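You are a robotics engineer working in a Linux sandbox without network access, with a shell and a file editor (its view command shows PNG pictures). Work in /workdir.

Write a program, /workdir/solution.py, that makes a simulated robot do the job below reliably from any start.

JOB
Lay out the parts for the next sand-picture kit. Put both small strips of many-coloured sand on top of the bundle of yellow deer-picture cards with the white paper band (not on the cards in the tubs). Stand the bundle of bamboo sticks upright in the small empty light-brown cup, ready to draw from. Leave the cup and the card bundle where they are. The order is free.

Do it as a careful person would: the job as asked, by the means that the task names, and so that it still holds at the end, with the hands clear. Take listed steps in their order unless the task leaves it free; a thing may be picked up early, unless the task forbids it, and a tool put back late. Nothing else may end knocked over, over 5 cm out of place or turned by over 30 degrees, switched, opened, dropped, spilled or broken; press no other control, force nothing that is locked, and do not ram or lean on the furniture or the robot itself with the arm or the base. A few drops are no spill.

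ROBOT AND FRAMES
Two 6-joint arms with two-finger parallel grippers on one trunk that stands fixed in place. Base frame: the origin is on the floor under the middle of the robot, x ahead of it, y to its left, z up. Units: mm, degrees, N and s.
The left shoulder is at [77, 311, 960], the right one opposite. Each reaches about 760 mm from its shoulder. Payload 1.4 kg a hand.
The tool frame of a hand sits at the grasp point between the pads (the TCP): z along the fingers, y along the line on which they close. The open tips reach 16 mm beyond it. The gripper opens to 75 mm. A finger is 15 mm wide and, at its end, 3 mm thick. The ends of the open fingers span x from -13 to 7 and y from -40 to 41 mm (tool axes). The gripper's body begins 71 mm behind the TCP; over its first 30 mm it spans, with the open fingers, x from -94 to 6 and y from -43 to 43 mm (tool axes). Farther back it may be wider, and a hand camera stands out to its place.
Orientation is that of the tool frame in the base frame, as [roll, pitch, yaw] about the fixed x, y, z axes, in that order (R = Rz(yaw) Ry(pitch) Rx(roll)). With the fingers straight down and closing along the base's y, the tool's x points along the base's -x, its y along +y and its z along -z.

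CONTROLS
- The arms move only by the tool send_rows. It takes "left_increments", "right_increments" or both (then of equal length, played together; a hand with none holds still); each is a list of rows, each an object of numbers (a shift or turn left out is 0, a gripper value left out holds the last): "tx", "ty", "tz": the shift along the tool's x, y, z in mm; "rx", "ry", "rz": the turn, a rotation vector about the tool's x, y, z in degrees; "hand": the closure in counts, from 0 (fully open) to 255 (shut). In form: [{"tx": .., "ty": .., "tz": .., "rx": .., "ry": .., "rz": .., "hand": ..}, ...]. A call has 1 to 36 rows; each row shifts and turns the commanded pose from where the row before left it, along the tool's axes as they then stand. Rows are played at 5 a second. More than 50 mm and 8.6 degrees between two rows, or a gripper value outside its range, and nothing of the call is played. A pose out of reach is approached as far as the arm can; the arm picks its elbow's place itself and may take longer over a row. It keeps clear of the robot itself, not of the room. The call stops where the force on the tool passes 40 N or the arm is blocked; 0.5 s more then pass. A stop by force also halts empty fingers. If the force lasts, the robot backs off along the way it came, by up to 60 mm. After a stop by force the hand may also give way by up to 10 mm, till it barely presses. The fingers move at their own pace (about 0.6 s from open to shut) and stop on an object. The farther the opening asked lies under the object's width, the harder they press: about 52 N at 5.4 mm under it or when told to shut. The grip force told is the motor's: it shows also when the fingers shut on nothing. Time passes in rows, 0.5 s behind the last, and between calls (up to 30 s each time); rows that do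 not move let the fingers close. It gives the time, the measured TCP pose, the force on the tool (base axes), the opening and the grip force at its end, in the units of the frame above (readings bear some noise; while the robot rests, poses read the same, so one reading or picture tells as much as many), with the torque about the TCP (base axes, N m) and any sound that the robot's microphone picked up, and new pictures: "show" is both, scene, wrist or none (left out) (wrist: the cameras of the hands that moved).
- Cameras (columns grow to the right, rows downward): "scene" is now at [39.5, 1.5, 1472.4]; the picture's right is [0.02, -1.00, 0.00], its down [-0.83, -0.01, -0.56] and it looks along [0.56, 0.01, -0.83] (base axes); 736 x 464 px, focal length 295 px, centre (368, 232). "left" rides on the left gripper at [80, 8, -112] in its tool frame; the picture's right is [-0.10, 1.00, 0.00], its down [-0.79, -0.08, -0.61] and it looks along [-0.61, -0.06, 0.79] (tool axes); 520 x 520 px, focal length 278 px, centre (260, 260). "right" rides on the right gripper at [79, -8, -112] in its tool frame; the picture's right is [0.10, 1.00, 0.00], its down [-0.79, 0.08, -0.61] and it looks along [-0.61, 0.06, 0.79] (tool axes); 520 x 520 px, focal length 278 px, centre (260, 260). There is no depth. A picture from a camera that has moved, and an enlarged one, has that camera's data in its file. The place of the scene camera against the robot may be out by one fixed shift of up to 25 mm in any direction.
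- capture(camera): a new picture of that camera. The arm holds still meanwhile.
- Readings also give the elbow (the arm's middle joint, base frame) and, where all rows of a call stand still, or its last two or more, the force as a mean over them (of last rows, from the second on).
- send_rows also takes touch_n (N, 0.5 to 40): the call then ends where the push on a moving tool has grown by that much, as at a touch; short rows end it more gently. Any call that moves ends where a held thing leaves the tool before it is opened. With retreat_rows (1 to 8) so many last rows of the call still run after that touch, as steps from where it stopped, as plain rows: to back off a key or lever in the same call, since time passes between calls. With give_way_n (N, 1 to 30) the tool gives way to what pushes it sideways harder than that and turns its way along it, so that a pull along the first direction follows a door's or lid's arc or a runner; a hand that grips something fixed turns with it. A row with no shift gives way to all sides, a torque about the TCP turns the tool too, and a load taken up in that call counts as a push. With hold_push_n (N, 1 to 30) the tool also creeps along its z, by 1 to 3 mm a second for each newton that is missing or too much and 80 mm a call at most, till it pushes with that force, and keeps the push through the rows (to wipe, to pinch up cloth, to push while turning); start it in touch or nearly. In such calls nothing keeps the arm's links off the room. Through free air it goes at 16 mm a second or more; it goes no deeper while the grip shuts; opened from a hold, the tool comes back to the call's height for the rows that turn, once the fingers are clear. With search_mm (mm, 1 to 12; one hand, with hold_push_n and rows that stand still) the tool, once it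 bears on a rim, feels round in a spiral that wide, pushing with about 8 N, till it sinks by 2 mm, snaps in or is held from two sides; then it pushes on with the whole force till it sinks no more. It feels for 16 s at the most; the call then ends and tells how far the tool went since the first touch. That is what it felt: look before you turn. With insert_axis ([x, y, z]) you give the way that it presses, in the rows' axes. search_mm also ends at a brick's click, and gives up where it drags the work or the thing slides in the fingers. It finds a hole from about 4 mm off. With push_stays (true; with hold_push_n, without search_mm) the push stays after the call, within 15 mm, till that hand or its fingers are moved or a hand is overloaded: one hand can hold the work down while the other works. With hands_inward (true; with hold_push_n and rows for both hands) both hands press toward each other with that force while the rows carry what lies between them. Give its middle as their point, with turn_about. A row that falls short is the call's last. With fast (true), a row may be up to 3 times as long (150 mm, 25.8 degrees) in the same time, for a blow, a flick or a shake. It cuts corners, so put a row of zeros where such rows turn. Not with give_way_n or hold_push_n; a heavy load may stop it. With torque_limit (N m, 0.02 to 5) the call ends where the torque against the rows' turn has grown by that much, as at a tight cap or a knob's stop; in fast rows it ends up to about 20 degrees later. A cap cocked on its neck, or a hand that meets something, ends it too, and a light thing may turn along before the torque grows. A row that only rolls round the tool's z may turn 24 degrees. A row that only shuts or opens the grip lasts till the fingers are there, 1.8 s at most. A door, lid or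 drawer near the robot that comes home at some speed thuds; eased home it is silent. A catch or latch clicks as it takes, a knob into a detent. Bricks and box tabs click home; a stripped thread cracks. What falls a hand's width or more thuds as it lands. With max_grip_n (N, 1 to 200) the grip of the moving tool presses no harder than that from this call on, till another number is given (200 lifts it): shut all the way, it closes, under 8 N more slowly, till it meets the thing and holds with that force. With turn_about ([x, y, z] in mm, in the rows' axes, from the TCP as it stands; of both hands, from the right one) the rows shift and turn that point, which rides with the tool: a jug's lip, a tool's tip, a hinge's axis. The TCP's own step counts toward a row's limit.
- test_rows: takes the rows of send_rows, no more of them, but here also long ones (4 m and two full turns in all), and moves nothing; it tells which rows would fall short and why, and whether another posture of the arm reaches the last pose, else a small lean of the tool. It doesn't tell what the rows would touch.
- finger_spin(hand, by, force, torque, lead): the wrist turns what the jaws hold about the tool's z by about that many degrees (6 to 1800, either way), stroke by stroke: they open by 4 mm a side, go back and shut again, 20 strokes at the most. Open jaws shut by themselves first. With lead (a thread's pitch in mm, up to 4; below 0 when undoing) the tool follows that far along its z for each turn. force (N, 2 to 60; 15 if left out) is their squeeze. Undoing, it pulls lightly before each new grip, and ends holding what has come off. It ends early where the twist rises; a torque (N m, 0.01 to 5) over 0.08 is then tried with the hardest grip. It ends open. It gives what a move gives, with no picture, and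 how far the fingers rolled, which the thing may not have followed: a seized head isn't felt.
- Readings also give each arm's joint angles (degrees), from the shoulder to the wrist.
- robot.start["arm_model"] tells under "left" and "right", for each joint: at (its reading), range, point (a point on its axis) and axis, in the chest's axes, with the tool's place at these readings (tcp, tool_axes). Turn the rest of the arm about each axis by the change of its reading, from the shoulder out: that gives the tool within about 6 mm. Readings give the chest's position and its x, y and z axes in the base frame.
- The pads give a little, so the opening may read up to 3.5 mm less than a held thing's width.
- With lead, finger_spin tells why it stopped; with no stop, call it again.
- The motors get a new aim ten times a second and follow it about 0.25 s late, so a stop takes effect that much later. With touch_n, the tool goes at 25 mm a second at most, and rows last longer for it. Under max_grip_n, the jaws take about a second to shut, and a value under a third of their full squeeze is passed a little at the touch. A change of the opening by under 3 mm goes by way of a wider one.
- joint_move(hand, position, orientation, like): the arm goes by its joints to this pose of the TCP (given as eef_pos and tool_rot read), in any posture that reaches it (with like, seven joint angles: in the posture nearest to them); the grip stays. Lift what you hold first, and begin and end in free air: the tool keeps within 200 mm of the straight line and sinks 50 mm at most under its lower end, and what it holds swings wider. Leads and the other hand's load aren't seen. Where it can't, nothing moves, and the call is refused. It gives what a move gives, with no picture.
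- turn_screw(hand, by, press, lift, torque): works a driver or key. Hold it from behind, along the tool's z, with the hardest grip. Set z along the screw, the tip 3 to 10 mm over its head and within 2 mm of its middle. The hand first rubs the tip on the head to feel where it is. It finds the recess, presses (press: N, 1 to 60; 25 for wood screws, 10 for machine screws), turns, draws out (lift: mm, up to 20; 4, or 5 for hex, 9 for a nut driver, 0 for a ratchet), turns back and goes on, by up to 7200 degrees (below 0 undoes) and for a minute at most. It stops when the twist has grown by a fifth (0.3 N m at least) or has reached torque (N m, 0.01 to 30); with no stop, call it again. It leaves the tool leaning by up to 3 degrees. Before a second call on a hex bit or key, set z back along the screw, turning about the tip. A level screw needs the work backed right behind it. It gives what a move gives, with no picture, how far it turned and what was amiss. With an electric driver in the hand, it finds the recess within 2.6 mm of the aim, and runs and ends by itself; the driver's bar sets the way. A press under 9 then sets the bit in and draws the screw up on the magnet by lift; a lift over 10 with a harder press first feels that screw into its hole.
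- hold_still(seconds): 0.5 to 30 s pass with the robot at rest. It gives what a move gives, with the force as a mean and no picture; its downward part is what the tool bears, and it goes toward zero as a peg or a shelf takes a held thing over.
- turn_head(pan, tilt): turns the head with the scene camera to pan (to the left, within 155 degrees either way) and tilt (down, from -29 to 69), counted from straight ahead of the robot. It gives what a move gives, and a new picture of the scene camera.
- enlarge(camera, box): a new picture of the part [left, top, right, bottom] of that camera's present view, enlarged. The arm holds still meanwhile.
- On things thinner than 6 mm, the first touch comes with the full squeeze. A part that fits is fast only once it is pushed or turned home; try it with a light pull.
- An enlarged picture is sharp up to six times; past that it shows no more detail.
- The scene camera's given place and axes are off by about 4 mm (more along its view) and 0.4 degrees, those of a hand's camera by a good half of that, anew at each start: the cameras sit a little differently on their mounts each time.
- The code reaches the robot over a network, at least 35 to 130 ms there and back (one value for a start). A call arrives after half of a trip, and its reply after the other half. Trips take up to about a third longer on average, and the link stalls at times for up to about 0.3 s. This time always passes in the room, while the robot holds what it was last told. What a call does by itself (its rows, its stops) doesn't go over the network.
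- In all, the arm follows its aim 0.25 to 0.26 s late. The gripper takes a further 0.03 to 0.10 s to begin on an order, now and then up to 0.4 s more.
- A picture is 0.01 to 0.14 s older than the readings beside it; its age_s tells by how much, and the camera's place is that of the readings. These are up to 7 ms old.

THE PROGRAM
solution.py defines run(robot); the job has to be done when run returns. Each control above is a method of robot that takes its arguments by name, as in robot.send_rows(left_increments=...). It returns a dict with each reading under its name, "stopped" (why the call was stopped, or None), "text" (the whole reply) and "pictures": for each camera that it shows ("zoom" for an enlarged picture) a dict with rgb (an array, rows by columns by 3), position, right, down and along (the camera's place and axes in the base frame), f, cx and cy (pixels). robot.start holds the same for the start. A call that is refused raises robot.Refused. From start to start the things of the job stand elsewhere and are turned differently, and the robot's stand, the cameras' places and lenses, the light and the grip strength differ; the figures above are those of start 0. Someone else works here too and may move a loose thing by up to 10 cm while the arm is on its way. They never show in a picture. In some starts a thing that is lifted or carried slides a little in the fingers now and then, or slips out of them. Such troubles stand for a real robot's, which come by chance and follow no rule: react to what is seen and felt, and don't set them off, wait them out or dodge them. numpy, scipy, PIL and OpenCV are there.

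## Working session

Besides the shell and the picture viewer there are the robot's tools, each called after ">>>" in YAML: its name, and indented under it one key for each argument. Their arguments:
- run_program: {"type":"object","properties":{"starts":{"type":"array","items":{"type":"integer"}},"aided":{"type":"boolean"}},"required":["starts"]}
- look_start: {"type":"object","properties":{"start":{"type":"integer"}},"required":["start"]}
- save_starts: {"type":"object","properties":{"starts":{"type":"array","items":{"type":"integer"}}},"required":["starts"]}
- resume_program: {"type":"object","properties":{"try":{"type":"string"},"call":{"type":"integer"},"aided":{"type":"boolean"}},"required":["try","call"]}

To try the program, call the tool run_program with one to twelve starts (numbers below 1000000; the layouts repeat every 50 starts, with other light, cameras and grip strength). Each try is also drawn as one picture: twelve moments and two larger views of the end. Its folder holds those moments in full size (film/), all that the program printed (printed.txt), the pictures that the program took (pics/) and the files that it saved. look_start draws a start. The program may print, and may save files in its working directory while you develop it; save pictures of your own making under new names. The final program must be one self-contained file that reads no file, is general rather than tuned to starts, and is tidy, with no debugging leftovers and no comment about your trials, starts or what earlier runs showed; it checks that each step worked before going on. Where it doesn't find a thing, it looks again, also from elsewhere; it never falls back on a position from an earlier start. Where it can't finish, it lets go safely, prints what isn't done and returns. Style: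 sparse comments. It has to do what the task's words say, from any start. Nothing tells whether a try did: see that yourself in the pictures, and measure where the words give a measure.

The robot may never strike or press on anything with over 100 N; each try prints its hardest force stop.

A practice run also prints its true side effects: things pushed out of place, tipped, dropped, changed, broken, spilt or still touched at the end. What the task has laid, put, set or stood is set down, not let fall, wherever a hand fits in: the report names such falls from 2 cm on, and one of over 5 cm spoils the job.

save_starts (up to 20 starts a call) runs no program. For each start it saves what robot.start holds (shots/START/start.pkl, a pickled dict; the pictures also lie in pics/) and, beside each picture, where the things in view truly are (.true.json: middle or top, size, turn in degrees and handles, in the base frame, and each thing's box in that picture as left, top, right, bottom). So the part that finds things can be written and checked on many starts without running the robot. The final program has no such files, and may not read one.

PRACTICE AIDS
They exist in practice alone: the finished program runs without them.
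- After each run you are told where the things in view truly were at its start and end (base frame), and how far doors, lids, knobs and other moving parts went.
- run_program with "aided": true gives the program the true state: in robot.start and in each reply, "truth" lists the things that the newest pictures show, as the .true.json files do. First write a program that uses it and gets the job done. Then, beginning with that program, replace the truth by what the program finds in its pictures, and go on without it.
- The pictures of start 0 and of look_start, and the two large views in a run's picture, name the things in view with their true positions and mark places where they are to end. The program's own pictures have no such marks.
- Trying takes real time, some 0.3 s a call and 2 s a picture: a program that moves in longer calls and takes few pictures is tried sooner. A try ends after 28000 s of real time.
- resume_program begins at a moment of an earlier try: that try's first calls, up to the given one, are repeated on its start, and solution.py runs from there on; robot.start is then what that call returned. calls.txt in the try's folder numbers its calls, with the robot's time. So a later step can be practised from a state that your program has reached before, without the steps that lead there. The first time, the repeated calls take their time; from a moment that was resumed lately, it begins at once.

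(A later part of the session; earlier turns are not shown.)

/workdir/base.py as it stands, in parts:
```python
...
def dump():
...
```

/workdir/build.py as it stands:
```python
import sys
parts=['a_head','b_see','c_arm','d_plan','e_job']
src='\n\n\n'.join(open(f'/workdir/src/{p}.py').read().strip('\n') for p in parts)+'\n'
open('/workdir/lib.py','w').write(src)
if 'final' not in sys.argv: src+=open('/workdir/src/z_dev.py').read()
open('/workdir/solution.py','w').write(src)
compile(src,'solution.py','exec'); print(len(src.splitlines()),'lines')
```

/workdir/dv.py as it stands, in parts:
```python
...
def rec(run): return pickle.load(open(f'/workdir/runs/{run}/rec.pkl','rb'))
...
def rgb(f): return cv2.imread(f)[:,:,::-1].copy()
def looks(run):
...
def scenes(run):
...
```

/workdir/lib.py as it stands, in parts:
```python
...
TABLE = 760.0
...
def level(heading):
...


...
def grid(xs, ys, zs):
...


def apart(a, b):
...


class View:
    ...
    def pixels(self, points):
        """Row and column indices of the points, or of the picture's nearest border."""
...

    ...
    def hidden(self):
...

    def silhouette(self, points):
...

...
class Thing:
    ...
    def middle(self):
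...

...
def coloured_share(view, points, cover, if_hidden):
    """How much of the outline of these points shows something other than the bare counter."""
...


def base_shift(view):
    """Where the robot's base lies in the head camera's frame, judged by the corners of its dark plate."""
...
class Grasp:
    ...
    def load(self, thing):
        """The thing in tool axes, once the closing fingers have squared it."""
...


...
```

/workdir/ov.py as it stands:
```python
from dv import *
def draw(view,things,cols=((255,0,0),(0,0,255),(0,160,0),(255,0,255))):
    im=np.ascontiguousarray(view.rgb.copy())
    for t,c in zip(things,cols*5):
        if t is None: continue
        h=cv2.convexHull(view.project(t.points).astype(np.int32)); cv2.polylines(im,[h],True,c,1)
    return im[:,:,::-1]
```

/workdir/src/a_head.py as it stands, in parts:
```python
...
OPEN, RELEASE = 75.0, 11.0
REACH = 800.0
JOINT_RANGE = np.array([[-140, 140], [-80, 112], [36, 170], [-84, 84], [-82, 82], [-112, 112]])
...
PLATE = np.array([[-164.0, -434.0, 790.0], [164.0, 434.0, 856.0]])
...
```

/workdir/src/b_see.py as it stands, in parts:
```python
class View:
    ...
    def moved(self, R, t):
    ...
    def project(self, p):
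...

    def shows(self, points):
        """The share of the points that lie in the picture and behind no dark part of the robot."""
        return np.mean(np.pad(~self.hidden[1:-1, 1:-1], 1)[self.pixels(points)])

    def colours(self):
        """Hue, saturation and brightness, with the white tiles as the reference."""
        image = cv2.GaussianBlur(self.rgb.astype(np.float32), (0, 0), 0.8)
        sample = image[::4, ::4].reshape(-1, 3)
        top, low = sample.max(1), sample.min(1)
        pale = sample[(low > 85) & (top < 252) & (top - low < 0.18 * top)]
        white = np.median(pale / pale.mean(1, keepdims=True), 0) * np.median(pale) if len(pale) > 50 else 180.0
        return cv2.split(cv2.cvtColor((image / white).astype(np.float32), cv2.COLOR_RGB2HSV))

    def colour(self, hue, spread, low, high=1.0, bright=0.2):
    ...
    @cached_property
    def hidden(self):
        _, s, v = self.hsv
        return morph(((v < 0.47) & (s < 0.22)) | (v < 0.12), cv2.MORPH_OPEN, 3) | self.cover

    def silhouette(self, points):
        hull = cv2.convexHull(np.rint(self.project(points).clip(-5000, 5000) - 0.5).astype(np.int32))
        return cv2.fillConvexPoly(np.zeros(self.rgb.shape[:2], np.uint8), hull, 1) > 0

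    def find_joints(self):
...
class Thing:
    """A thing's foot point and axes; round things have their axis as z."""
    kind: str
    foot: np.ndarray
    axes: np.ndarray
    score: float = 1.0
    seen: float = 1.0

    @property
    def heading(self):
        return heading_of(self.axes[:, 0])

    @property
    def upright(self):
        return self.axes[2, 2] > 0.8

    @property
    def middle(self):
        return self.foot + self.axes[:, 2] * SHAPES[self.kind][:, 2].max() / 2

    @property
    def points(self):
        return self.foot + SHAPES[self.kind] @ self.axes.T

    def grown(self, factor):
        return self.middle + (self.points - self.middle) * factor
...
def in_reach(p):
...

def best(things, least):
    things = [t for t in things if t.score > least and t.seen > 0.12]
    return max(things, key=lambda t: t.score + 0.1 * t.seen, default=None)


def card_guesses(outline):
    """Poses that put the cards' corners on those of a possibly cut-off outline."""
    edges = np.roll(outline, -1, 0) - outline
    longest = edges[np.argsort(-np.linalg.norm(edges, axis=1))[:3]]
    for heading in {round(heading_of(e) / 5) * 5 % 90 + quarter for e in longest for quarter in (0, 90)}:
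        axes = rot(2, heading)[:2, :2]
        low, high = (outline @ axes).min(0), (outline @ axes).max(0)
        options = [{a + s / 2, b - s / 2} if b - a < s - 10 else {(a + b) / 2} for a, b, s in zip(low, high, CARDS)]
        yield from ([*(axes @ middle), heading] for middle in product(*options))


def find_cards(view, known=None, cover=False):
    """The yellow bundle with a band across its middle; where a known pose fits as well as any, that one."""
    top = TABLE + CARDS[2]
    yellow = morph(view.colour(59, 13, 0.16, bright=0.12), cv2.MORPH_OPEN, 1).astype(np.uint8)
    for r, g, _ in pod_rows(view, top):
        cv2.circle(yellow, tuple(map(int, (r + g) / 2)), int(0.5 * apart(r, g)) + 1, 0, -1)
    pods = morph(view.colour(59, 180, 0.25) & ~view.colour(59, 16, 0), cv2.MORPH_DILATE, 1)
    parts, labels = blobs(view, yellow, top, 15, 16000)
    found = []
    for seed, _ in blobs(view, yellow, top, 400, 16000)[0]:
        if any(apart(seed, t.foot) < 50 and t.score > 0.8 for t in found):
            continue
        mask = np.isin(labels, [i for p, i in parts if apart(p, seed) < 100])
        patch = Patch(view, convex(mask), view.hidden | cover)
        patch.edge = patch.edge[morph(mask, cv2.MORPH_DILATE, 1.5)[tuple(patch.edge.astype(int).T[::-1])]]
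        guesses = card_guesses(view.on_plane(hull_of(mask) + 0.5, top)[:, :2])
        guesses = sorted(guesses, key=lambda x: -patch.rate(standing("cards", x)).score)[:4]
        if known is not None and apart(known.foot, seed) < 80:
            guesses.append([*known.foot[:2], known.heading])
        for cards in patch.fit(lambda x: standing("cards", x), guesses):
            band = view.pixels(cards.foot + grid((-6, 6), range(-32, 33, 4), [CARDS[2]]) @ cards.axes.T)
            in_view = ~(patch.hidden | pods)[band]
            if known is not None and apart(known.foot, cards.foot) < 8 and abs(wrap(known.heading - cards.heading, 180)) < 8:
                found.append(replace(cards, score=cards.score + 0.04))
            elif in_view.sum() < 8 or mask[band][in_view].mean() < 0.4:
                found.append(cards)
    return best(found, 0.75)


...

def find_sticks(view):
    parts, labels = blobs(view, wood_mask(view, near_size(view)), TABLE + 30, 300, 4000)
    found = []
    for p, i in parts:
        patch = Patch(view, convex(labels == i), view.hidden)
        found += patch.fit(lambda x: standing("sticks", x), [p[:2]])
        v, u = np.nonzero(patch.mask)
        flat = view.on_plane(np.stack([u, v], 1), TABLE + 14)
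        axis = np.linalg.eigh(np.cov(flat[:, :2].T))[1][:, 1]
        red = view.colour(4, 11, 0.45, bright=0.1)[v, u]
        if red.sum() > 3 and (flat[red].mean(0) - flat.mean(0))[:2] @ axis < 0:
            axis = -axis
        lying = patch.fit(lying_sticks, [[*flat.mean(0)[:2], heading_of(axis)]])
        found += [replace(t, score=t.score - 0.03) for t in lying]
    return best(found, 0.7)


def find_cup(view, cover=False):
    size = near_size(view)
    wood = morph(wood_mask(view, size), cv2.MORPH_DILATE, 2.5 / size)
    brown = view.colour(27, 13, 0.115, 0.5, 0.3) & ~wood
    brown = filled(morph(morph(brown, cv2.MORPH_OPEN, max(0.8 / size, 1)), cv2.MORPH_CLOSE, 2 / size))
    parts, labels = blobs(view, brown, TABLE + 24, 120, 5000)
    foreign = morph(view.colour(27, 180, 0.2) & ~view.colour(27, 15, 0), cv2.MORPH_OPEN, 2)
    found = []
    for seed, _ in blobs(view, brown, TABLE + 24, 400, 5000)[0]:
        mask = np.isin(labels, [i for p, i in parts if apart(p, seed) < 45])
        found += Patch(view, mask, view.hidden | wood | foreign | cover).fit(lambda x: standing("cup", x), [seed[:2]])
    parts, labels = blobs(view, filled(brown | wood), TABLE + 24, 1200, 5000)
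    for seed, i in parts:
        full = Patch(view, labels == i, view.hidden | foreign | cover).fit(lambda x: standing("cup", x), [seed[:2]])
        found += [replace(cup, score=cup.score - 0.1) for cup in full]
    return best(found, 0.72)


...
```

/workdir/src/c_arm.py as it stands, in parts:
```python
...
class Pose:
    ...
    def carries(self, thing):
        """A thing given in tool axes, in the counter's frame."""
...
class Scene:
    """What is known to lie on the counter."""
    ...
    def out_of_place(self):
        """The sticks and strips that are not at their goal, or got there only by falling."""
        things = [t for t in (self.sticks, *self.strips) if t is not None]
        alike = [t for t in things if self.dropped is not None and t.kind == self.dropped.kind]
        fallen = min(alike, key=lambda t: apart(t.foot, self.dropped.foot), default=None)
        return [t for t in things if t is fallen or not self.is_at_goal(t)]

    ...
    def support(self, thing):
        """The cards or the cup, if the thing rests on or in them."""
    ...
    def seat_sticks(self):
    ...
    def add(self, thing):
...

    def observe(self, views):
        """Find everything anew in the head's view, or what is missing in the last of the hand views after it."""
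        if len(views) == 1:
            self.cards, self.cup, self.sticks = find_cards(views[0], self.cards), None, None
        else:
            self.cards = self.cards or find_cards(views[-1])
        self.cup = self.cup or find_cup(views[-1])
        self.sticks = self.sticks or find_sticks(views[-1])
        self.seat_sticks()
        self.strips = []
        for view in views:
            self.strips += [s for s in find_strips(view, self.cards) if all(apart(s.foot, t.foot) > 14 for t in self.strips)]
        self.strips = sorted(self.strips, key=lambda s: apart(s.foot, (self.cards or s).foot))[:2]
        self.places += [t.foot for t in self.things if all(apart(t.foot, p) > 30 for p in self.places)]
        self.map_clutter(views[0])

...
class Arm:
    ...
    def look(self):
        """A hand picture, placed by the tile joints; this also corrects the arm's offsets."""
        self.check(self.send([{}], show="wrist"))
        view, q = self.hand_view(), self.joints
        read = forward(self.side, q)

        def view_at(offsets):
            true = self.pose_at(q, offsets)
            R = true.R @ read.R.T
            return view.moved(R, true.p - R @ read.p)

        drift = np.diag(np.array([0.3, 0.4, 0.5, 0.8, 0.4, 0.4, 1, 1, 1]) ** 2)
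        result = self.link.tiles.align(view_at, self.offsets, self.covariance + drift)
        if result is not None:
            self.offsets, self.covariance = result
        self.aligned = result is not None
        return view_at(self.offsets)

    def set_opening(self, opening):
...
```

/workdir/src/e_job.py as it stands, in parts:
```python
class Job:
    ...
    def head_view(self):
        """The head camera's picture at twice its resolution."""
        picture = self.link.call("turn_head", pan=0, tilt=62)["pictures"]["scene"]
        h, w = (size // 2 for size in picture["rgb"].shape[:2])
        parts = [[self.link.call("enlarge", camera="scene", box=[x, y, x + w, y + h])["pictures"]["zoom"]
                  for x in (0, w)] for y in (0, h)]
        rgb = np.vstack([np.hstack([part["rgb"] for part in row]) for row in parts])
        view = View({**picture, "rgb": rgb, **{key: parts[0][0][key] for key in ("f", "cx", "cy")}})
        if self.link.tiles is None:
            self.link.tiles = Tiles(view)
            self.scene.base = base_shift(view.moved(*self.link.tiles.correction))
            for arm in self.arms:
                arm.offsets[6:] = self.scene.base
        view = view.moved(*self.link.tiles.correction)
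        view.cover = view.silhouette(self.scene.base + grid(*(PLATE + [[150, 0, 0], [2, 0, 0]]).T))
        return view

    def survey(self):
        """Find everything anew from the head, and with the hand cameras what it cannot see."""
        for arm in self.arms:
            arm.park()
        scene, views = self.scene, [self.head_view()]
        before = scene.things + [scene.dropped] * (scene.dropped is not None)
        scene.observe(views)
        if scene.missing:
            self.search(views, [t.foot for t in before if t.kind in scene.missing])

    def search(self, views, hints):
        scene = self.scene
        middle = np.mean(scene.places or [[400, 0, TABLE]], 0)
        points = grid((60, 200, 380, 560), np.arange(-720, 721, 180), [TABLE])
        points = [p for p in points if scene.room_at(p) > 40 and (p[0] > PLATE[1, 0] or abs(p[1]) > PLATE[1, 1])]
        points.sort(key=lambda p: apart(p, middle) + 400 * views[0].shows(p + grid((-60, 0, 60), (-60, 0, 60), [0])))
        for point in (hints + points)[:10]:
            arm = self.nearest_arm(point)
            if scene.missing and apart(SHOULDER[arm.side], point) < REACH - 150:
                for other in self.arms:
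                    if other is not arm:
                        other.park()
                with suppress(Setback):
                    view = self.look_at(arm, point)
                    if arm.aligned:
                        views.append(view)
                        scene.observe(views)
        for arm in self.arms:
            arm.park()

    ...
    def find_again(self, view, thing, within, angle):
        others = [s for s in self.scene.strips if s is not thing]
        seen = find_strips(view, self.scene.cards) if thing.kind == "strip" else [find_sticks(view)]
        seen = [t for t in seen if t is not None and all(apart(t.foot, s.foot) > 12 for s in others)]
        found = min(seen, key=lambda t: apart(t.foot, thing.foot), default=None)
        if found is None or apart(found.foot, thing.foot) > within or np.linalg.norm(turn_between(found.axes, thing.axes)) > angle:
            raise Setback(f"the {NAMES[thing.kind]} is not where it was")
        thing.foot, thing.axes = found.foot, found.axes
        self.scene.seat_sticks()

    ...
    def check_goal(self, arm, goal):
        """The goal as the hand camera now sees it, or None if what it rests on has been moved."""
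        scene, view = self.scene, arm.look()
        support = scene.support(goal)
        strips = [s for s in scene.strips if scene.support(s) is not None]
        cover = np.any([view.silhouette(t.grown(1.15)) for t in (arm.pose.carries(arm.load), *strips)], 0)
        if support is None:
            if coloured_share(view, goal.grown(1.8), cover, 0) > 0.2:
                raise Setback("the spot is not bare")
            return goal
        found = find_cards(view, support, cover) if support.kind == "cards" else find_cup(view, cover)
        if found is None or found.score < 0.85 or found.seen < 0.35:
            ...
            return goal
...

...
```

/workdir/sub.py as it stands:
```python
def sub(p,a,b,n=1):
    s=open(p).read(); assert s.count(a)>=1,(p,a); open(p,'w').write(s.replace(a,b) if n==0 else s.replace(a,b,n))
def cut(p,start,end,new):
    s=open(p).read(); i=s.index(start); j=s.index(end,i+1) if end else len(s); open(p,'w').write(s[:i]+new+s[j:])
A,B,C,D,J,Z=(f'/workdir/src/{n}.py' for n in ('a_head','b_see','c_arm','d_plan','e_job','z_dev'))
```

```bash
cd /workdir; python3 summ.py runs/017_start*; grep -v "truth \(sand\|card\)" runs/017_start29/log.txt | cut -c1-190 | head -75
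```

```text
== 017_start22
   held change at 21 [ 0.1  5.6 -1.3] tilt 0 -> 0 J3 87 
   held change at 48 [-6.8 -2.   7.1] tilt 1 -> 2 J3 94 
   held change at 76 [ 6.6 -5.   1.7] tilt 1 -> 2 J3 97 
== 017_start27
   held change at 48 [-0.2  2.1  3.2] tilt 0 -> 2 J3 120 
== 017_start28
   held change at 22 [1.  2.9 0.6] tilt 2 -> 1 J3 77 
   held change at 50 [ 0.5 -0.1  3.6] tilt 0 -> 4 J3 57 
   held change at 79 [-4.9  2.2  5.8] tilt 1 -> 1 J3 120 
== 017_start29
   held change at 22 [ 2.5 -2.9  1.5] tilt 1 -> 1 J3 50 
   held change at 55 [ 0.9  1.5 -2.7] tilt 1 -> 2 J3 116 
   held change at 105 [-0.6  4.1  3. ] tilt 0 -> 0 J3 116 
   held change at 152 [ 3.  -1.2 -2.8] tilt 0 -> 1 J3 120 
== 017_start5
     !! SETBACK in check_goal the card bundle is not where it was
   held change at 20 [ 0.3  2.7 -3.1] tilt 1 -> 1 J3 138 
   held change at 51 [-0.6 -6.3 -6.2] tilt 0 -> 1 J3 143 
   held change at 77 [3.8 4.  3.5] tilt 1 -> 1 J3 139 
   held change at 108 [0.8 3.3 0.5] tilt 0 -> 0 J3 135 
== 017_start51
   held change at 50 [ 3.4  0.6 -2.1] tilt 0 -> 1 J3 146 
   held change at 75 [-1.4  0.8 -0.8] tilt 0 -> 6 J3 138 
  1 t4 l survey>park>travel                       via0 p[  41.5  516.5 1036.8] err[ 0.5 -0.2  1.1] tip260.1 F[0.1 2.8 2.9] o75.1
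  2 t8 r survey>park>travel                       via0 p[  40.8 -514.5 1037.7] err[-0.2  2.2  2. ] tip261.0 F[ 0.6 -2.6  2.3] o75.0
      truth stick bundle [448.0, -153.0, 792.0] -79.0 0
     find_cards cards [314.   39.6 760. ] h84 z[  0.   0. 100.] sc0.93 seen1.02 0.6s
     find_cup cup [506.7 -35.4 760. ] h0 z[  0.   0. 100.] sc0.97 seen1.05 0.6s
     find_sticks sticks [ 473.4 -169.8  760. ] h0 z[  0.   0. 100.] sc0.96 seen1.07 0.4s
     find_strips ['strip [612.2  86.  760. ] h60 z[  0.   0. 100.] sc1.01 seen1.00', 'strip [547.3 155.9 760. ] h12 z[  0.   0. 100.] sc1.02 seen1.00']
     plan 24 slots ('right', Grasp(cost=0.36, width=30.0, spare=36, turn=15, lean=15, ahead=0, height=49, skew=0.0)) 1.9s
  8 t19 r bring>look_at>travel                     via0 p[ 455.9 -170.3  938.1] err[1.8 4.6 1.1] tip162.0 F[-9.4 -4.2 -2. ] o75.0
      truth stick bundle [448.0, -153.0, 792.0] -79.0 0
      truth stick cup [481.0, -19.0, 784.0] 100.0 0
  9 look#0 o75.0 aligned=True off[ -0.9   0.9   0.2   2.   -0.2   0.2  33.6 -13.7   4.2] p[ 457.1 -177.3  937.5] shift[-1.3  2.7  3.3] n1 0.2s
     find_sticks sticks [ 473.3 -170.3  760. ] h0 z[  0.   0. 100.] sc0.87 seen1.07 0.1s
     plan 24 slots ('right', Grasp(cost=0.36, width=30.0, spare=36, turn=15, lean=15, ahead=0, height=49, skew=0.0)) 1.3s
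 10 t23 r bring>take>travel                        via0 p[ 470.3 -172.2  881.1] err[ 1.1 -0.8  3.2] tip104.2 F[7.8 3.5 0.4] o75.0
      truth stick bundle [448.0, -153.0, 792.0] -79.0 0
      truth stick cup [481.0, -19.0, 784.0] 100.0 0
 11 look#1 o75.0 aligned=True off[ -0.7   1.2  -0.4   2.7  -0.3   0.4  34.4 -15.5   2.4] p[ 470.  -172.7  879. ] shift[-1.4  2.6  3.6] n2 0.3s
     find_sticks sticks [ 473.3 -170.   760. ] h0 z[  0.   0. 100.] sc0.94 seen1.04 0.1s
 13 t27 r bring>take>settle>line                   via0 p[ 469.7 -173.1  852.7] err[ 0.5 -2.  -1.2] tip75.8 F[-2.9 -0.8  1.4] o65.8
 14 t28 r bring>take>settle>line                   via0 p[ 469.8 -172.4  854.2] err[ 0.6 -1.3  0.4] tip77.3 F[ 6.4  1.7 -2.1] o65.8
 15 t29 r bring>take>lower>line                    via0 p[ 468.7 -172.4  842.9] err[-0.4 -1.3 -1.4] tip66.0 F[-1.2 -1.   1.4] o65.8
 16 t31 r bring>take>lower>line                    via0 p[ 469.5 -171.2  833. ] err[ 0.3 -0.1  0.2] tip56.1 F[ 0.3 -0.5  2.3] o65.8
 17 t32 r bring>take>lower>line                    via0 p[ 469.4 -172.6  826.4] err[ 0.2 -1.5  0.5] tip49.5 F[-1.5 -0.9  2. ] o65.8
     lowered to 0.5
 18 t32 r bring>take>settle>line                   via0 p[ 468.7 -171.7  826.7] err[-0.5 -0.6  0.8] tip49.8 F[-2.9 -1.4  0.3] o65.8
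    grip True o29.6
 21 t38 r bring>take>lift                          via1 p[ 470.1 -171.8  864.3] err[ 0.  -0.8  1.5] tip87.5 F[-0.5 -0.1 -2.3] o29.6
 22 t41 r bring>put>travel                         via2 p[504.6 -37.9 908.7] err[ 0.8 -0.6  4.9] tip131.8 F[3.4 2.5 2.2] o29.6
      truth stick bundle [480.0, -20.0, 873.0] -64.0 1
      truth stick cup [481.0, -19.0, 784.0] 100.0 0
 23 look#2 o29.6 aligned=True off[ -0.8   1.   -0.3   3.   -0.1   0.3  34.7 -15.3   1.6] p[503.9 -39.3 909. ] shift[-1.4  2.6  3.6] n2 0.3s
     find_cup cup [506.5 -36.1 760. ] h0 z[  0.   0. 100.] sc0.98 seen0.91 0.1s
 24 t44 r bring>put>settle>line                    via0 p[503.4 -38.8 880.2] err[-0.2 -0.8 -4.7] tip103.3 F[8.5 5.1 0.5] o29.6
 25 t45 r bring>put>settle>line                    via0 p[503.9 -37.7 888.3] err[0.3 0.3 3.4] tip111.4 F[-4.5 -3.5 -3. ] o29.6
 26 t46 r bring>put>settle>line                    via0 p[503.5 -38.5 881.1] err[-0.1 -0.6 -3.7] tip104.2 F[11.3  7.3  2.1] o29.6
 27 t47 r bring>put>settle>line                    via0 p[503.4 -38.  887.2] err[-0.2 -0.1  2.4] tip110.3 F[-9.4 -8.  -2.1] o29.6
 28 t48 r bring>put>lower>line                     via0 p[504.2 -38.6 876.5] err[ 0.7 -0.6 -0.8] tip99.6 F[-5.2 -4.2 -1.5] o29.6
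 29 t49 r bring>put>lower>line                     via0 p[504.  -37.2 866.4] err[ 0.4  0.8 -0. ] tip89.6 F[3.9 2.5 2.1] o29.6
 30 t50 r bring>put>lower>line                     via0 p[503.2 -38.3 856.1] err[-0.3 -0.3 -0.3] tip79.2 F[4.7 4.  0.5] o29.6
 31 t52 r bring>put>lower>line                     via0 p[503.2 -37.9 845.7] err[-0.4  0.1 -0.4] tip68.8 F[-0.2 -0.5  0.9] o29.6
 32 t53 r bring>put>lower>line                     via0 p[503.1 -37.3 834.7] err[-0.5  0.7 -0.9] tip57.9 F[5.3 3.6 1.6] o29.6
 33 t54 r bring>put>lower>line                     via0 p[503.4 -37.8 830.7] err[-0.2  0.2  0.9] tip53.8 F[1.6 0.6 3.6] o29.6
     lowered to 0.9
 35 t57 r bring>put>lift                           via1 p[503.1 -38.4 880.7] err[-0.3 -0.4  0.5] tip103.9 F[ 0.   0.4 -1.9] o42.6
 36 t62 r survey>park>travel                       via0 p[  76.1 -520.1 1036.9] err[1.6 1.1 1. ] tip260.4 F[-0.1 -1.2  1.8] o42.6
      truth stick bundle [480.0, -18.0, 796.0] -64.0 0
     find_cards cards [314.   39.6 760. ] h84 z[  0.   0. 100.] sc0.97 seen1.02 0.5s
     find_cup cup [211.1  99.6 760. ] h0 z[  0.   0. 100.] sc0.94 seen0.22 0.4s
     find_sticks sticks [506.6 -35.1 760. ] h0 z[  0.   0. 100.] sc0.91 seen1.07 0.3s
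     find_strips ['strip [612.1  85.9 760. ] h61 z[  0.   0. 100.] sc1.01 seen1.00', 'strip [547.3 155.7 760. ] h12 z[  0.   0. 100.] sc1.01 seen1.00']
     plan 24 slots ('left', Grasp(cost=0.4624000000000001, width=30.0, spare=36, turn=210, lean=-17, ahead=0, height=49, skew=0.0)) 2.2s
 42 t74 l bring>look_at>travel                     via0 p[506.6  33.2 921.7] err[-0.  -1.8  0.6] tip144.8 F[-10.8   5.6  -3.5] o75.1
      truth stick bundle [480.0, -18.0, 796.0] -64.0 0
      truth stick cup [481.0, -19.0, 784.0] 100.0 0
 43 look#3 o75.1 aligned=True off[  0.3   0.2   0.1   0.6  -0.9  -1.   27.3 -17.9   1.4] p[507.8  36.1 920.8] shift[ 0.4  0.5 -1. ] n2 0.2s
     find_sticks sticks [504.5 -35.4 760. ] h0 z[  0.   0. 100.] sc0.84 seen1.07 0.1s
     plan 24 slots ('left', Grasp(cost=0.4624000000000001, width=30.0, spare=36, turn=75, lean=-17, ahead=0, height=49, skew=0.0)) 1.2s
 44 t82 l bring>take>travel                        via0 p[503.8 -32.5 874. ] err[-1.2  1.2 -4.4] tip96.6 F[-6.1  2.9 -0.1] o75.1
      truth stick bundle [480.0, -18.0, 796.0] -64.0 0
      truth stick cup [481.0, -19.0, 784.0] 100.0 0
 45 look#4 o75.1 aligned=True off[  0.1   0.2  -0.2   0.7  -0.9  -1.1  28.7 -17.8  -0.5] p[504.9 -34.7 873.9] shift[ 0.4  0.5 -1. ] n2 0.3s
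     find_sticks sticks [507.8 -34.5 760. ] h0 z[  0.   0. 100.] sc0.92 seen1.05 0.1s
 47 t86 l bring>take>settle>line                   via0 p[506.6 -33.5 855.5] err[-1.7 -0.7  1.2] tip78.2 F[-0.3 -1.1  1.4] o65.9
 48 t87 l bring>take>lower>line                    via0 p[507.9 -33.1 846.5] err[-0.4 -0.3  1. ] tip69.2 F[-0.4 -1.   2.1] o65.9
 49 t88 l bring>take>lower>line                    via0 p[507.  -33.  833.6] err[-1.3 -0.2 -2.9] tip56.3 F[ 2.3 -0.1  1.6] o65.9
 50 t89 l bring>take>lower>line                    via0 p[508.1 -33.7 828.2] err[-0.2 -0.9  1.9] tip50.9 F[-2.6  0.7  1.3] o65.9
 51 t90 l bring>take>lower>line                    via0 p[507.3 -32.8 827.9] err[-1.  -0.   1.6] tip50.6 F[-5.8  1.6  0.4] o65.9
     lowered to 1.6
    grip True o28.9
 54 t96 l bring>take>lift                          via1 p[507.1 -32.2 864.5] err[-1.2  0.6  2. ] tip87.2 F[ 0.3  0.7 -2. ] o28.9
 55 t100 l bring>put>travel                         via0 p[213.6 101.1 904.8] err[0.8 1.6 1.3] tip127.5 F[ 2.8 -2.   0.3] o28.8
      truth stick bundle [186.0, 117.0, 874.0] -137.0 2
      truth stick cup [462.0, -12.0, 784.0] 106.0 0
 56 look#5 o28.8 aligned=True off[ -0.1  -0.3   0.4  -0.1  -0.9  -1.7  30.8 -15.4  -0.8] p[215.3 102.6 903.6] shift[ 0.4  0.5 -1. ] n2 0.2s
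```

View /workdir/runs/017_start29/film.png

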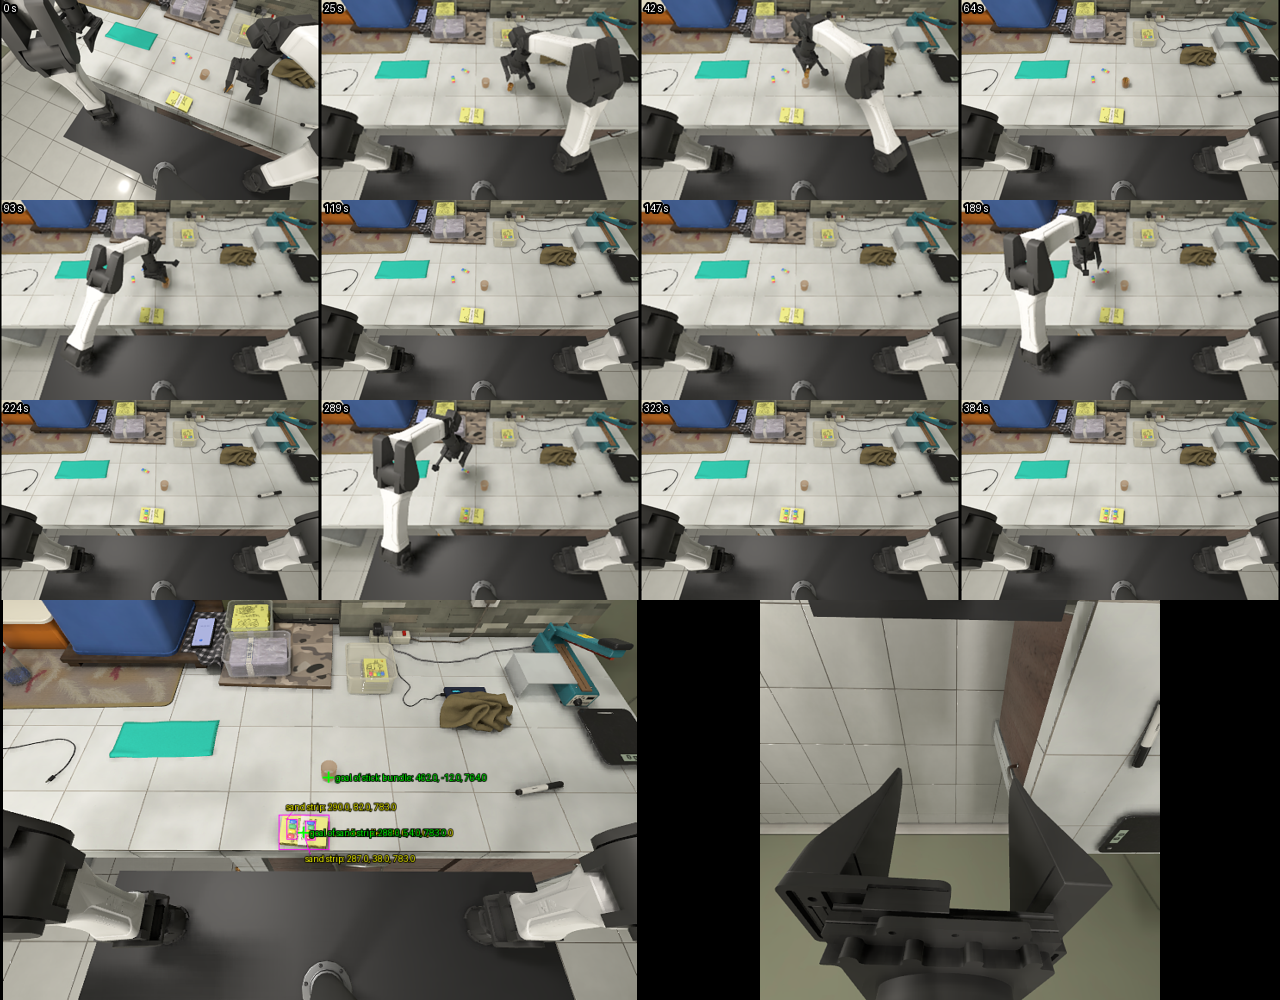

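```bash
cd /workdir; cat > t26.py <<'E'
from dv import *
import lib,sys
from multiprocessing import Pool
def ring(view,t,r):
    px=view.pixels(np.array([[*t.middle[:2],TABLE]+r*level(a) for a in range(0,360,10)]))
    vis=np.pad(~view.hidden[1:-1,1:-1],1)[px]; pale=view.hsv[1][px]<0.115
    return round(vis.mean(),2), round((pale&vis).sum()/max(vis.sum(),1),2)
def work(run):
    out=[]; cand=[]
    lib.best=lambda things,least: cand.extend(things)
    R=rec(run); calls={r[1]:r for r in R if r[0]=='call'}; S=scenes(run); sh=base_shift(S[0])
    heads=[r for r in R if r[0]=='call' and r[2]=='turn_head']
    items=[('H',c,v) for c,v in list(zip(heads,S))[:5]]+[('W',calls[l['n']],l['view']) for l in looks(run)[:12]]
    for kind,c,v in items:
        pts=sh+grid(np.linspace(-164,166,12),np.linspace(-436,436,30),(790,856)); pts=pts[(pts-v.position)@v.axes[:,2]>10]
        v.cover=v.silhouette(pts) if len(pts) else False
        for f,name in((lib.find_cup,'stick cup'),(lib.find_sticks,'stick bundle'),(lib.find_cards,'card bundle')):
            cand.clear(); f(v)
            T=[np.array(t['centre'])+sh for t in c[4].get('truth',[]) if t['name']==name and 'centre' in t]
            good=[t for t in cand if T and apart(t.middle,T[0])<30]
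            for t in cand:
                if t not in good and t.score>0.65 and t.seen>0.1: out.append(('F',run,kind,c[1],name,t.foot[:2],round(t.score,2),round(t.seen,2),ring(v,t,50 if name!='card bundle' else 85),bool(T)))
            if good: t=max(good,key=lambda t:t.score); out.append(('T',run,kind,c[1],name,t.foot[:2],round(t.score,2),round(t.seen,2),ring(v,t,50 if name!='card bundle' else 85),True))
    return out
if __name__=='__main__':
    runs={}
    for r in sorted(glob.glob('runs/01[03567]_start*')): runs[r.split('start')[1]]=r.split('/')[1]
    with Pool(os.cpu_count()) as p: res=sum(p.map(work,list(runs.values())),[])
    pickle.dump(res,open('v/cands.pkl','wb'))
E
nproc; time python3 t26.py; python3 - <<'E'
import pickle,numpy as np
np.set_printoptions(precision=2,suppress=True,linewidth=200)
res=pickle.load(open('/workdir/v/cands.pkl','rb'))
for name in('stick cup','stick bundle','card bundle'):
  for k in 'HW':
    T=np.array([[r[6],r[7],*r[8]] for r in res if r[0]=='T' and r[4]==name and r[2]==k],float)
    print(name,k,len(T),'true pct0/5/50: score',np.percentile(T[:,0],[0,5,50]),'seen',np.percentile(T[:,1],[0,5,50]),'vis',np.percentile(T[:,2],[0,5,50]),'pale',np.percentile(T[:,3],[0,5,50]))
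    F=sorted([r for r in res if r[0]=='F' and r[4]==name and r[2]==k],key=lambda r:-r[6]); print('  false',len(F))
    for r in F[:9]: print('    ',r[1],r[3],r[5].round(),float(r[6]),float(r[7]),[float(x) for x in r[8]],r[9])
E
```

```text
2
real	3m21.478s
user	6m25.347s
sys	0m11.022s
Traceback (most recent call last):
  File "<stdin>", line 7, in <module>
IndexError: too many indices for array: array is 1-dimensional, but 2 were indexed
```

```bash
cd /workdir; python3 - <<'E'
import pickle,numpy as np
from collections import Counter
np.set_printoptions(precision=2,suppress=True,linewidth=200)
res=pickle.load(open('/workdir/v/cands.pkl','rb'))
print(Counter((r[0],r[2],r[4]) for r in res))
from dv import rec
c=[r for r in rec('017_start29') if r[0]=='call' and r[2]=='turn_head']
print([(t['name'],list(t)) for t in c[0][4]['truth']]); print([(t['name'],list(t)) for t in c[1][4]['truth']])
E
```

```text
Counter({('F', 'H', 'stick cup'): 263, ('T', 'W', 'stick cup'): 203, ('T', 'W', 'stick bundle'): 174, ('T', 'W', 'card bundle'): 170, ('T', 'H', 'card bundle'): 127, ('T', 'H', 'stick bundle'): 124, ('F', 'W', 'card bundle'): 81, ('F', 'W', 'stick cup'): 69, ('F', 'W', 'stick bundle'): 19, ('F', 'H', 'stick bundle'): 8, ('F', 'H', 'card bundle'): 8})
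[('sand strip', ['name', 'centre', 'size', 'yaw', 'tilt', 'foot_top_z']), ('card bundle', ['name', 'centre', 'size', 'yaw', 'tilt', 'foot_top_z']), ('sand strip', ['name', 'centre', 'size', 'yaw', 'tilt', 'foot_top_z']), ('stick bundle', ['name', 'centre', 'size', 'yaw', 'tilt', 'foot_top_z']), ('stick cup', ['name', 'top', 'size', 'yaw'])]
[('sand strip', ['name', 'centre', 'size', 'yaw', 'tilt', 'foot_top_z']), ('card bundle', ['name', 'centre', 'size', 'yaw', 'tilt', 'foot_top_z']), ('sand strip', ['name', 'centre', 'size', 'yaw', 'tilt', 'foot_top_z']), ('stick bundle', ['name', 'centre', 'size', 'yaw', 'tilt', 'foot_top_z']), ('stick cup', ['name', 'top', 'size', 'yaw'])]
```

```bash
cd /workdir; python3 - <<'E'
from dv import *
np.set_printoptions(precision=2,suppress=True,linewidth=200)
res=pickle.load(open('/workdir/v/cands.pkl','rb'))
P={}
for run in {r[1] for r in res}:
    P[run]={}
    for r in rec(run):
        if r[0]=='call':
            for t in r[4].get('truth',[]): P[run].setdefault(t['name'],set()).add(tuple(t.get('centre',t.get('top',[0,0]))[:2]))
def true(r): return min(apart(r[5],p) for p in P[r[1]][r[4]])<(45 if r[4]!='card bundle' else 70)
for name in('stick cup','stick bundle','card bundle'):
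  for k in 'HW':
    G={}
    for r in res:
        if r[4]==name and r[2]==k and true(r) and r[6]>G.get((r[1],r[3]),[0]*7)[6]: G[r[1],r[3]]=r
    T=np.array([[r[6],r[7],*r[8]] for r in G.values()],float)
    print(name,k,len(T),'score',np.percentile(T[:,0],[0,5,50]),'seen',np.percentile(T[:,1],[0,5,50]),'vis',np.percentile(T[:,2],[0,5,50]),'pale',np.percentile(T[:,3],[0,5,50]))
    F=sorted([r for r in res if r[4]==name and r[2]==k and not true(r)],key=lambda r:-r[6]); print('  false',len(F))
    last=set()
    for r in F:
        key=(r[1],tuple((r[5]/30).round()))
        if key not in last and len(last)<8: print('    ',r[1],r[3],r[5].round(),float(r[6]),float(r[7]),[float(x) for x in r[8]])
        last.add(key)
E
```

```text
stick cup H 127 score [0.81 0.82 0.86] seen [0.19 0.2  1.04] vis [1. 1. 1.] pale [0.83 0.83 0.86]
  false 11
     017_start29 160 [211.  99.] 0.95 0.2 [0.33, 1.0]
     013_start9 36 [ 159. -486.] 0.65 0.8 [0.67, 0.92]
stick cup W 204 score [0.59 0.78 0.97] seen [0.1  0.19 0.74] vis [0.39 0.58 1.  ] pale [0.42 0.77 0.83]
  false 68
     010_start3 11 [880. -66.] 0.9 0.19 [0.42, 1.0]
     010_start2 52 [811. 470.] 0.89 0.37 [0.67, 0.54]
     016_start26 41 [672. 708.] 0.87 0.28 [0.42, 0.2]
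     010_start6 19 [ 401. -217.] 0.83 0.98 [0.89, 0.75]
     015_start21 54 [849. -65.] 0.83 0.33 [0.56, 0.85]
     017_start51 39 [383. 803.] 0.83 0.37 [0.61, 0.91]
     013_start12 20 [ 414. -228.] 0.82 0.99 [0.94, 0.76]
     013_start9 20 [ 399. -254.] 0.82 0.99 [0.92, 0.82]
stick bundle H 124 score [0.84 0.86 0.92] seen [1.05 1.05 1.08] vis [0.64 1.   1.  ] pale [0.61 0.83 0.92]
  false 8
     015_start16 102 [ 752. -501.] 0.91 1.08 [1.0, 0.39]
     017_start27 31 [ 724. -493.] 0.89 1.11 [1.0, 0.42]
     015_start16 73 [ 799. -538.] 0.73 1.11 [0.94, 0.24]
     017_start27 31 [ 771. -531.] 0.7 1.08 [1.0, 0.33]
stick bundle W 173 score [0.32 0.56 0.87] seen [0.2  0.97 1.04] vis [0.5  0.64 1.  ] pale [0.58 0.76 0.86]
  false 20
     010_start4 19 [ 622. -469.] 0.91 0.94 [0.94, 0.38]
     015_start16 17 [ 807. -554.] 0.85 0.54 [0.53, 0.47]
     010_start3 60 [ 822. -611.] 0.8 1.17 [1.0, 0.0]
     010_start4 11 [ 555. -497.] 0.8 0.58 [0.67, 0.71]
     015_start20 11 [ 748. -631.] 0.79 0.28 [0.5, 0.0]
     017_start27 9 [ 733. -489.] 0.79 0.3 [0.58, 0.1]
     010_start3 11 [ 800. -558.] 0.76 0.54 [0.56, 0.0]
     015_start16 28 [ 825. -546.] 0.75 1.06 [0.64, 0.0]
card bundle H 127 score [0.83 0.92 0.95] seen [0.25 0.62 1.02] vis [0.56 0.58 1.  ] pale [0.91 0.96 1.  ]
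  false 0
card bundle W 170 score [0.36 0.83 0.96] seen [0.   0.06 0.68] vis [0.17 0.33 0.61] pale [0.46 0.6  0.92]
  false 70
     010_start7 24 [  89. -783.] 0.87 0.91 [0.69, 0.0]
     013_start13 9 [ 838. -244.] 0.87 0.31 [0.31, 0.64]
     010_start7 24 [ 127. -670.] 0.86 0.76 [0.64, 0.0]
     013_start13 9 [ 815. -258.] 0.85 0.3 [0.33, 0.75]
     010_start7 34 [ 882. -242.] 0.84 0.29 [0.44, 0.25]
     010_start7 31 [ 191. -467.] 0.83 0.32 [0.47, 0.76]
     015_start16 50 [517. 207.] 0.83 0.14 [0.36, 0.92]
     013_start12 25 [ 870. -259.] 0.82 0.39 [0.5, 0.11]
```

```bash
cd /workdir; python3 - <<'E'
from sub import *
sub(A,"REACH = 800.0","REACH = 750.0")
cut(B,"def best(things, least):","def card_guesses",'''def stands_free(view, thing):
    """Whether mostly bare counter, or the cards, show around the thing."""
    radius = 85 if thing.kind == "cards" else 50
    ring = view.pixels([[*thing.middle[:2], TABLE] + radius * level(a) for a in range(0, 360, 10)])
    visible = view.visible[ring] & ~view.silhouette(thing.grown(1.3))[ring]
    bare = (view.hsv[1][ring] < 0.115) | (view.colour(59, 10, 0)[ring] & (thing.kind != "cards"))
    return visible.sum() > 5 and bare[visible].mean() > 0.65


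def best(view, things, score, seen, known):
    """The likeliest of the things that fit well enough, with enough of them in view."""
    def merit(thing):
        return thing.score + 0.1 * thing.seen + 0.15 * (known is not None and apart(thing.foot, known.foot) < 120)

    things = [t for t in things if t.score > score and t.seen > seen and in_reach(t.foot)]
    return next((t for t in sorted(things, key=merit, reverse=True) if stands_free(view, t)), None)


''')
sub(B,"return best(found, 0.75)","return best(view, found, 0.75, 0.12, known)")
sub(B,"return best(found, 0.7)","return best(view, found, 0.7, 0.5, known)")
sub(B,"return best(found, 0.72)","return best(view, found, 0.72, 0.5, known)")
sub(B,"def find_sticks(view):","def find_sticks(view, known=None):")
sub(B,"def find_cup(view, cover=False):","def find_cup(view, known=None, cover=False):")
cut(B,"    def shows(self, points):","    def colours(",'')
sub(B,'''    def silhouette(self, points):
        hull = cv2.convexHull(np.rint(self.project(points).clip(-5000, 5000) - 0.5).astype(np.int32))
        return cv2.fillConvexPoly(np.zeros(self.rgb.shape[:2], np.uint8), hull, 1) > 0
''','''    @property
    def visible(self):
        return np.pad(~self.hidden[1:-1, 1:-1], 1)

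    def silhouette(self, points):
        mask, points = np.zeros(self.rgb.shape[:2], np.uint8), points[(points - self.position) @ self.axes[:, 2] > 8]
        if len(points):
            cv2.fillConvexPoly(mask, cv2.convexHull(np.rint(self.project(points) - 0.5).astype(np.int32)), 1)
        return mask > 0
''')
sub(B,'''    def hidden(self):
''','''    def hidden(self):
        """Where dark parts of the robot block the view."""
''')
sub(J,"views[0].shows(p + grid((-60, 0, 60), (-60, 0, 60), [0]))","visible[views[0].pixels(p + grid((-60, 0, 60), (-60, 0, 60), [0]))].mean()")
sub(J,"        middle = np.mean(scene.places or [[400, 0, TABLE]], 0)\n","        middle, visible = np.mean(scene.places or [[400, 0, TABLE]], 0), views[0].visible\n")
cut(J,"        view = view.moved(*self.link.tiles.correction)\n","    def survey(","        return self.scene.behind_plate(view.moved(*self.link.tiles.correction))\n\n")
sub(C,"        return view_at(self.offsets)\n","        return self.scene.behind_plate(view_at(self.offsets))\n")
cut(C,"    def observe(self, views):","        self.seat_sticks()\n        self.strips = []",'''    def behind_plate(self, view):
        view.cover = view.silhouette(self.base + grid(*np.linspace(PLATE[0] - 2, PLATE[1] + 2, 20).T))
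        return view

    def observe(self, views):
        """Find everything anew in the head's view, or what is missing in the last of the hand views after it."""
        for kind, find in (("cards", find_cards), ("cup", find_cup), ("sticks", find_sticks)):
            if len(views) == 1 or getattr(self, kind) is None:
                setattr(self, kind, find(views[-1], getattr(self, kind)))
''')
sub(C,'''        alike = [t for t in things if self.dropped is not None and t.kind == self.dropped.kind]
''','''        alike = [t for t in things if self.dropped and t.kind == self.dropped.kind and self.dropped.foot[2] > t.foot[2] + 30]
''')
sub(J,'''found = find_cards(view, support, cover) if support.kind == "cards" else find_cup(view, cover)''','''found = (find_cards if support.kind == "cards" else find_cup)(view, support, cover)''')
sub(J,"else [find_sticks(view)]","else [find_sticks(view, thing)]")
E
python3 build.py; cat > t27.py <<'E'
from dv import *
import sys
from multiprocessing import Pool
def work(run):
    out=[]; R=rec(run); calls={r[1]:r for r in R if r[0]=='call'}; S=scenes(run); sc=Scene(); sc.base=sh=base_shift(S[0])
    heads=[r for r in R if r[0]=='call' and r[2]=='turn_head']
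    items=[('H',c,v,None) for c,v in list(zip(heads,S))[:4]]+[('W',calls[l['n']],l['view'],l) for l in looks(run)[:9]]
    for kind,c,v,l in items:
        sc.behind_plate(v); tr=c[4].get('truth',[])
        for f,name in((find_cup,'stick cup'),(find_sticks,'stick bundle'),(find_cards,'card bundle')):
            T=[np.array(t.get('centre',t.get('top')))+sh for t in tr if t['name']==name]
            near=bool(T) and (l is None or apart(T[0],l['pose'].p)<70)
            if l and l['load'] is not None:
                if f is find_sticks: continue
                t=f(v,None,v.silhouette(l['pose'].carries(l['load']).grown(1.15)))
            else: t=f(v)
            if t is None:
                if near: out.append(f'{run} {kind} {c[1]} MISSED {name}')
            elif not T or apart(t.middle,T[0])>7: out.append(f'{run} {kind} {c[1]} {name} off {apart(t.middle,T[0]) if T else -1:.0f} at {t.foot[:2]} sc{t.score:.2f} seen{t.seen:.2f} {"NEAR" if near else ""}')
    return out
if __name__=='__main__':
    runs={}
    for r in sorted(glob.glob('runs/01[03567]_start*')): runs[r.split('start')[1]]=r.split('/')[1]
    with Pool(2) as p: print('\n'.join(sum(p.map(work,list(runs.values())),[])))
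E
time python3 t27.py
```

```text
1517 lines
013_start0 W 32 MISSED stick cup
010_start2 W 30 MISSED stick cup
010_start3 W 31 MISSED stick cup
010_start4 W 30 MISSED stick cup
010_start6 W 29 MISSED stick cup
010_start7 W 11 card bundle off 30 at [426.1  50. ] sc0.95 seen0.17 
010_start7 W 31 MISSED stick cup
010_start7 W 31 card bundle off 546 at [ 191.5 -466.7] sc0.83 seen0.32 
016_start1 W 63 stick bundle off 20 at [465.3 142.3] sc0.85 seen1.03 
013_start10 W 31 MISSED stick cup
013_start11 W 32 MISSED stick cup
013_start11 W 32 card bundle off 25 at [377.8 126.4] sc0.77 seen0.81 
013_start11 W 35 card bundle off 13 at [364.8 128.1] sc0.85 seen0.79 
013_start12 W 32 MISSED stick cup
013_start13 W 31 MISSED stick cup
013_start14 W 34 MISSED stick cup
013_start15 W 31 MISSED stick cup
013_start8 W 33 MISSED stick cup
013_start9 W 31 MISSED stick cup
015_start16 W 30 card bundle off 29 at [480.3 216.6] sc0.93 seen0.23 
015_start16 W 33 card bundle off 29 at [479.9 216.6] sc0.93 seen0.19 
015_start16 W 39 MISSED stick cup
015_start16 W 42 card bundle off 29 at [479.8 216.6] sc0.90 seen0.14 
016_start17 W 53 MISSED card bundle
015_start18 W 31 MISSED stick cup
015_start19 W 31 MISSED stick cup
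015_start20 W 33 MISSED stick cup
015_start21 W 31 MISSED stick cup
017_start22 W 77 MISSED card bundle
015_start23 W 31 MISSED stick cup
015_start25 W 31 MISSED stick cup
017_start5 W 78 MISSED card bundle
017_start29 H 67 MISSED stick bundle
017_start51 W 51 card bundle off 9 at [192.4 270.3] sc0.86 seen0.67 NEAR
real	2m35.265s
user	5m1.517s
sys	0m4.709s
```

```bash
cd /workdir; python3 - <<'E'
from ov import *
import lib
ims=[]
for run,n in(('016_start17',53),('017_start22',77),('017_start5',78),('017_start51',51)):
    l=[l for l in looks(run) if l['n']==n][0]; v=l['view']; sc=Scene(); sc.base=base_shift(scenes(run)[0]); sc.behind_plate(v)
    known=[t for t in l['things'] if t.kind=='cards'][0]; strips=[t for t in l['things'] if t.kind=='strip' and t.foot[2]>770]
    cover=np.any([v.silhouette(t.grown(1.15)) for t in (l['pose'].carries(l['load']),*strips)],0)
    f=find_cards(v,known,cover); print(run,f and (f.foot-known.foot,f.score,f.seen),stands_free(v,known),coloured_share(v,known.points,cover,1))
    im=draw(v,[known,f]).copy(); e=cv2.Canny((v.hidden|cover).astype(np.uint8)*255,50,100)>0; im[e]=(0,255,0); ims.append(im[:330])
cv2.imwrite('v/m.png',np.vstack([np.hstack(ims[:2]),np.hstack(ims[2:])]))
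E
```

```text
016_start17 (array([0.7, 3.2, 0. ]), np.float64(1.0210655972500715), np.float64(0.8917963772104275)) True 0.9434718538166814
017_start22 None False 0.8380161348010968
017_start5 None False 0.9643387815750372
017_start51 (array([1.2, 0.2, 0. ]), np.float64(0.8622780126849895), np.float64(0.6179769368493405)) True 0.7006297432585177
```

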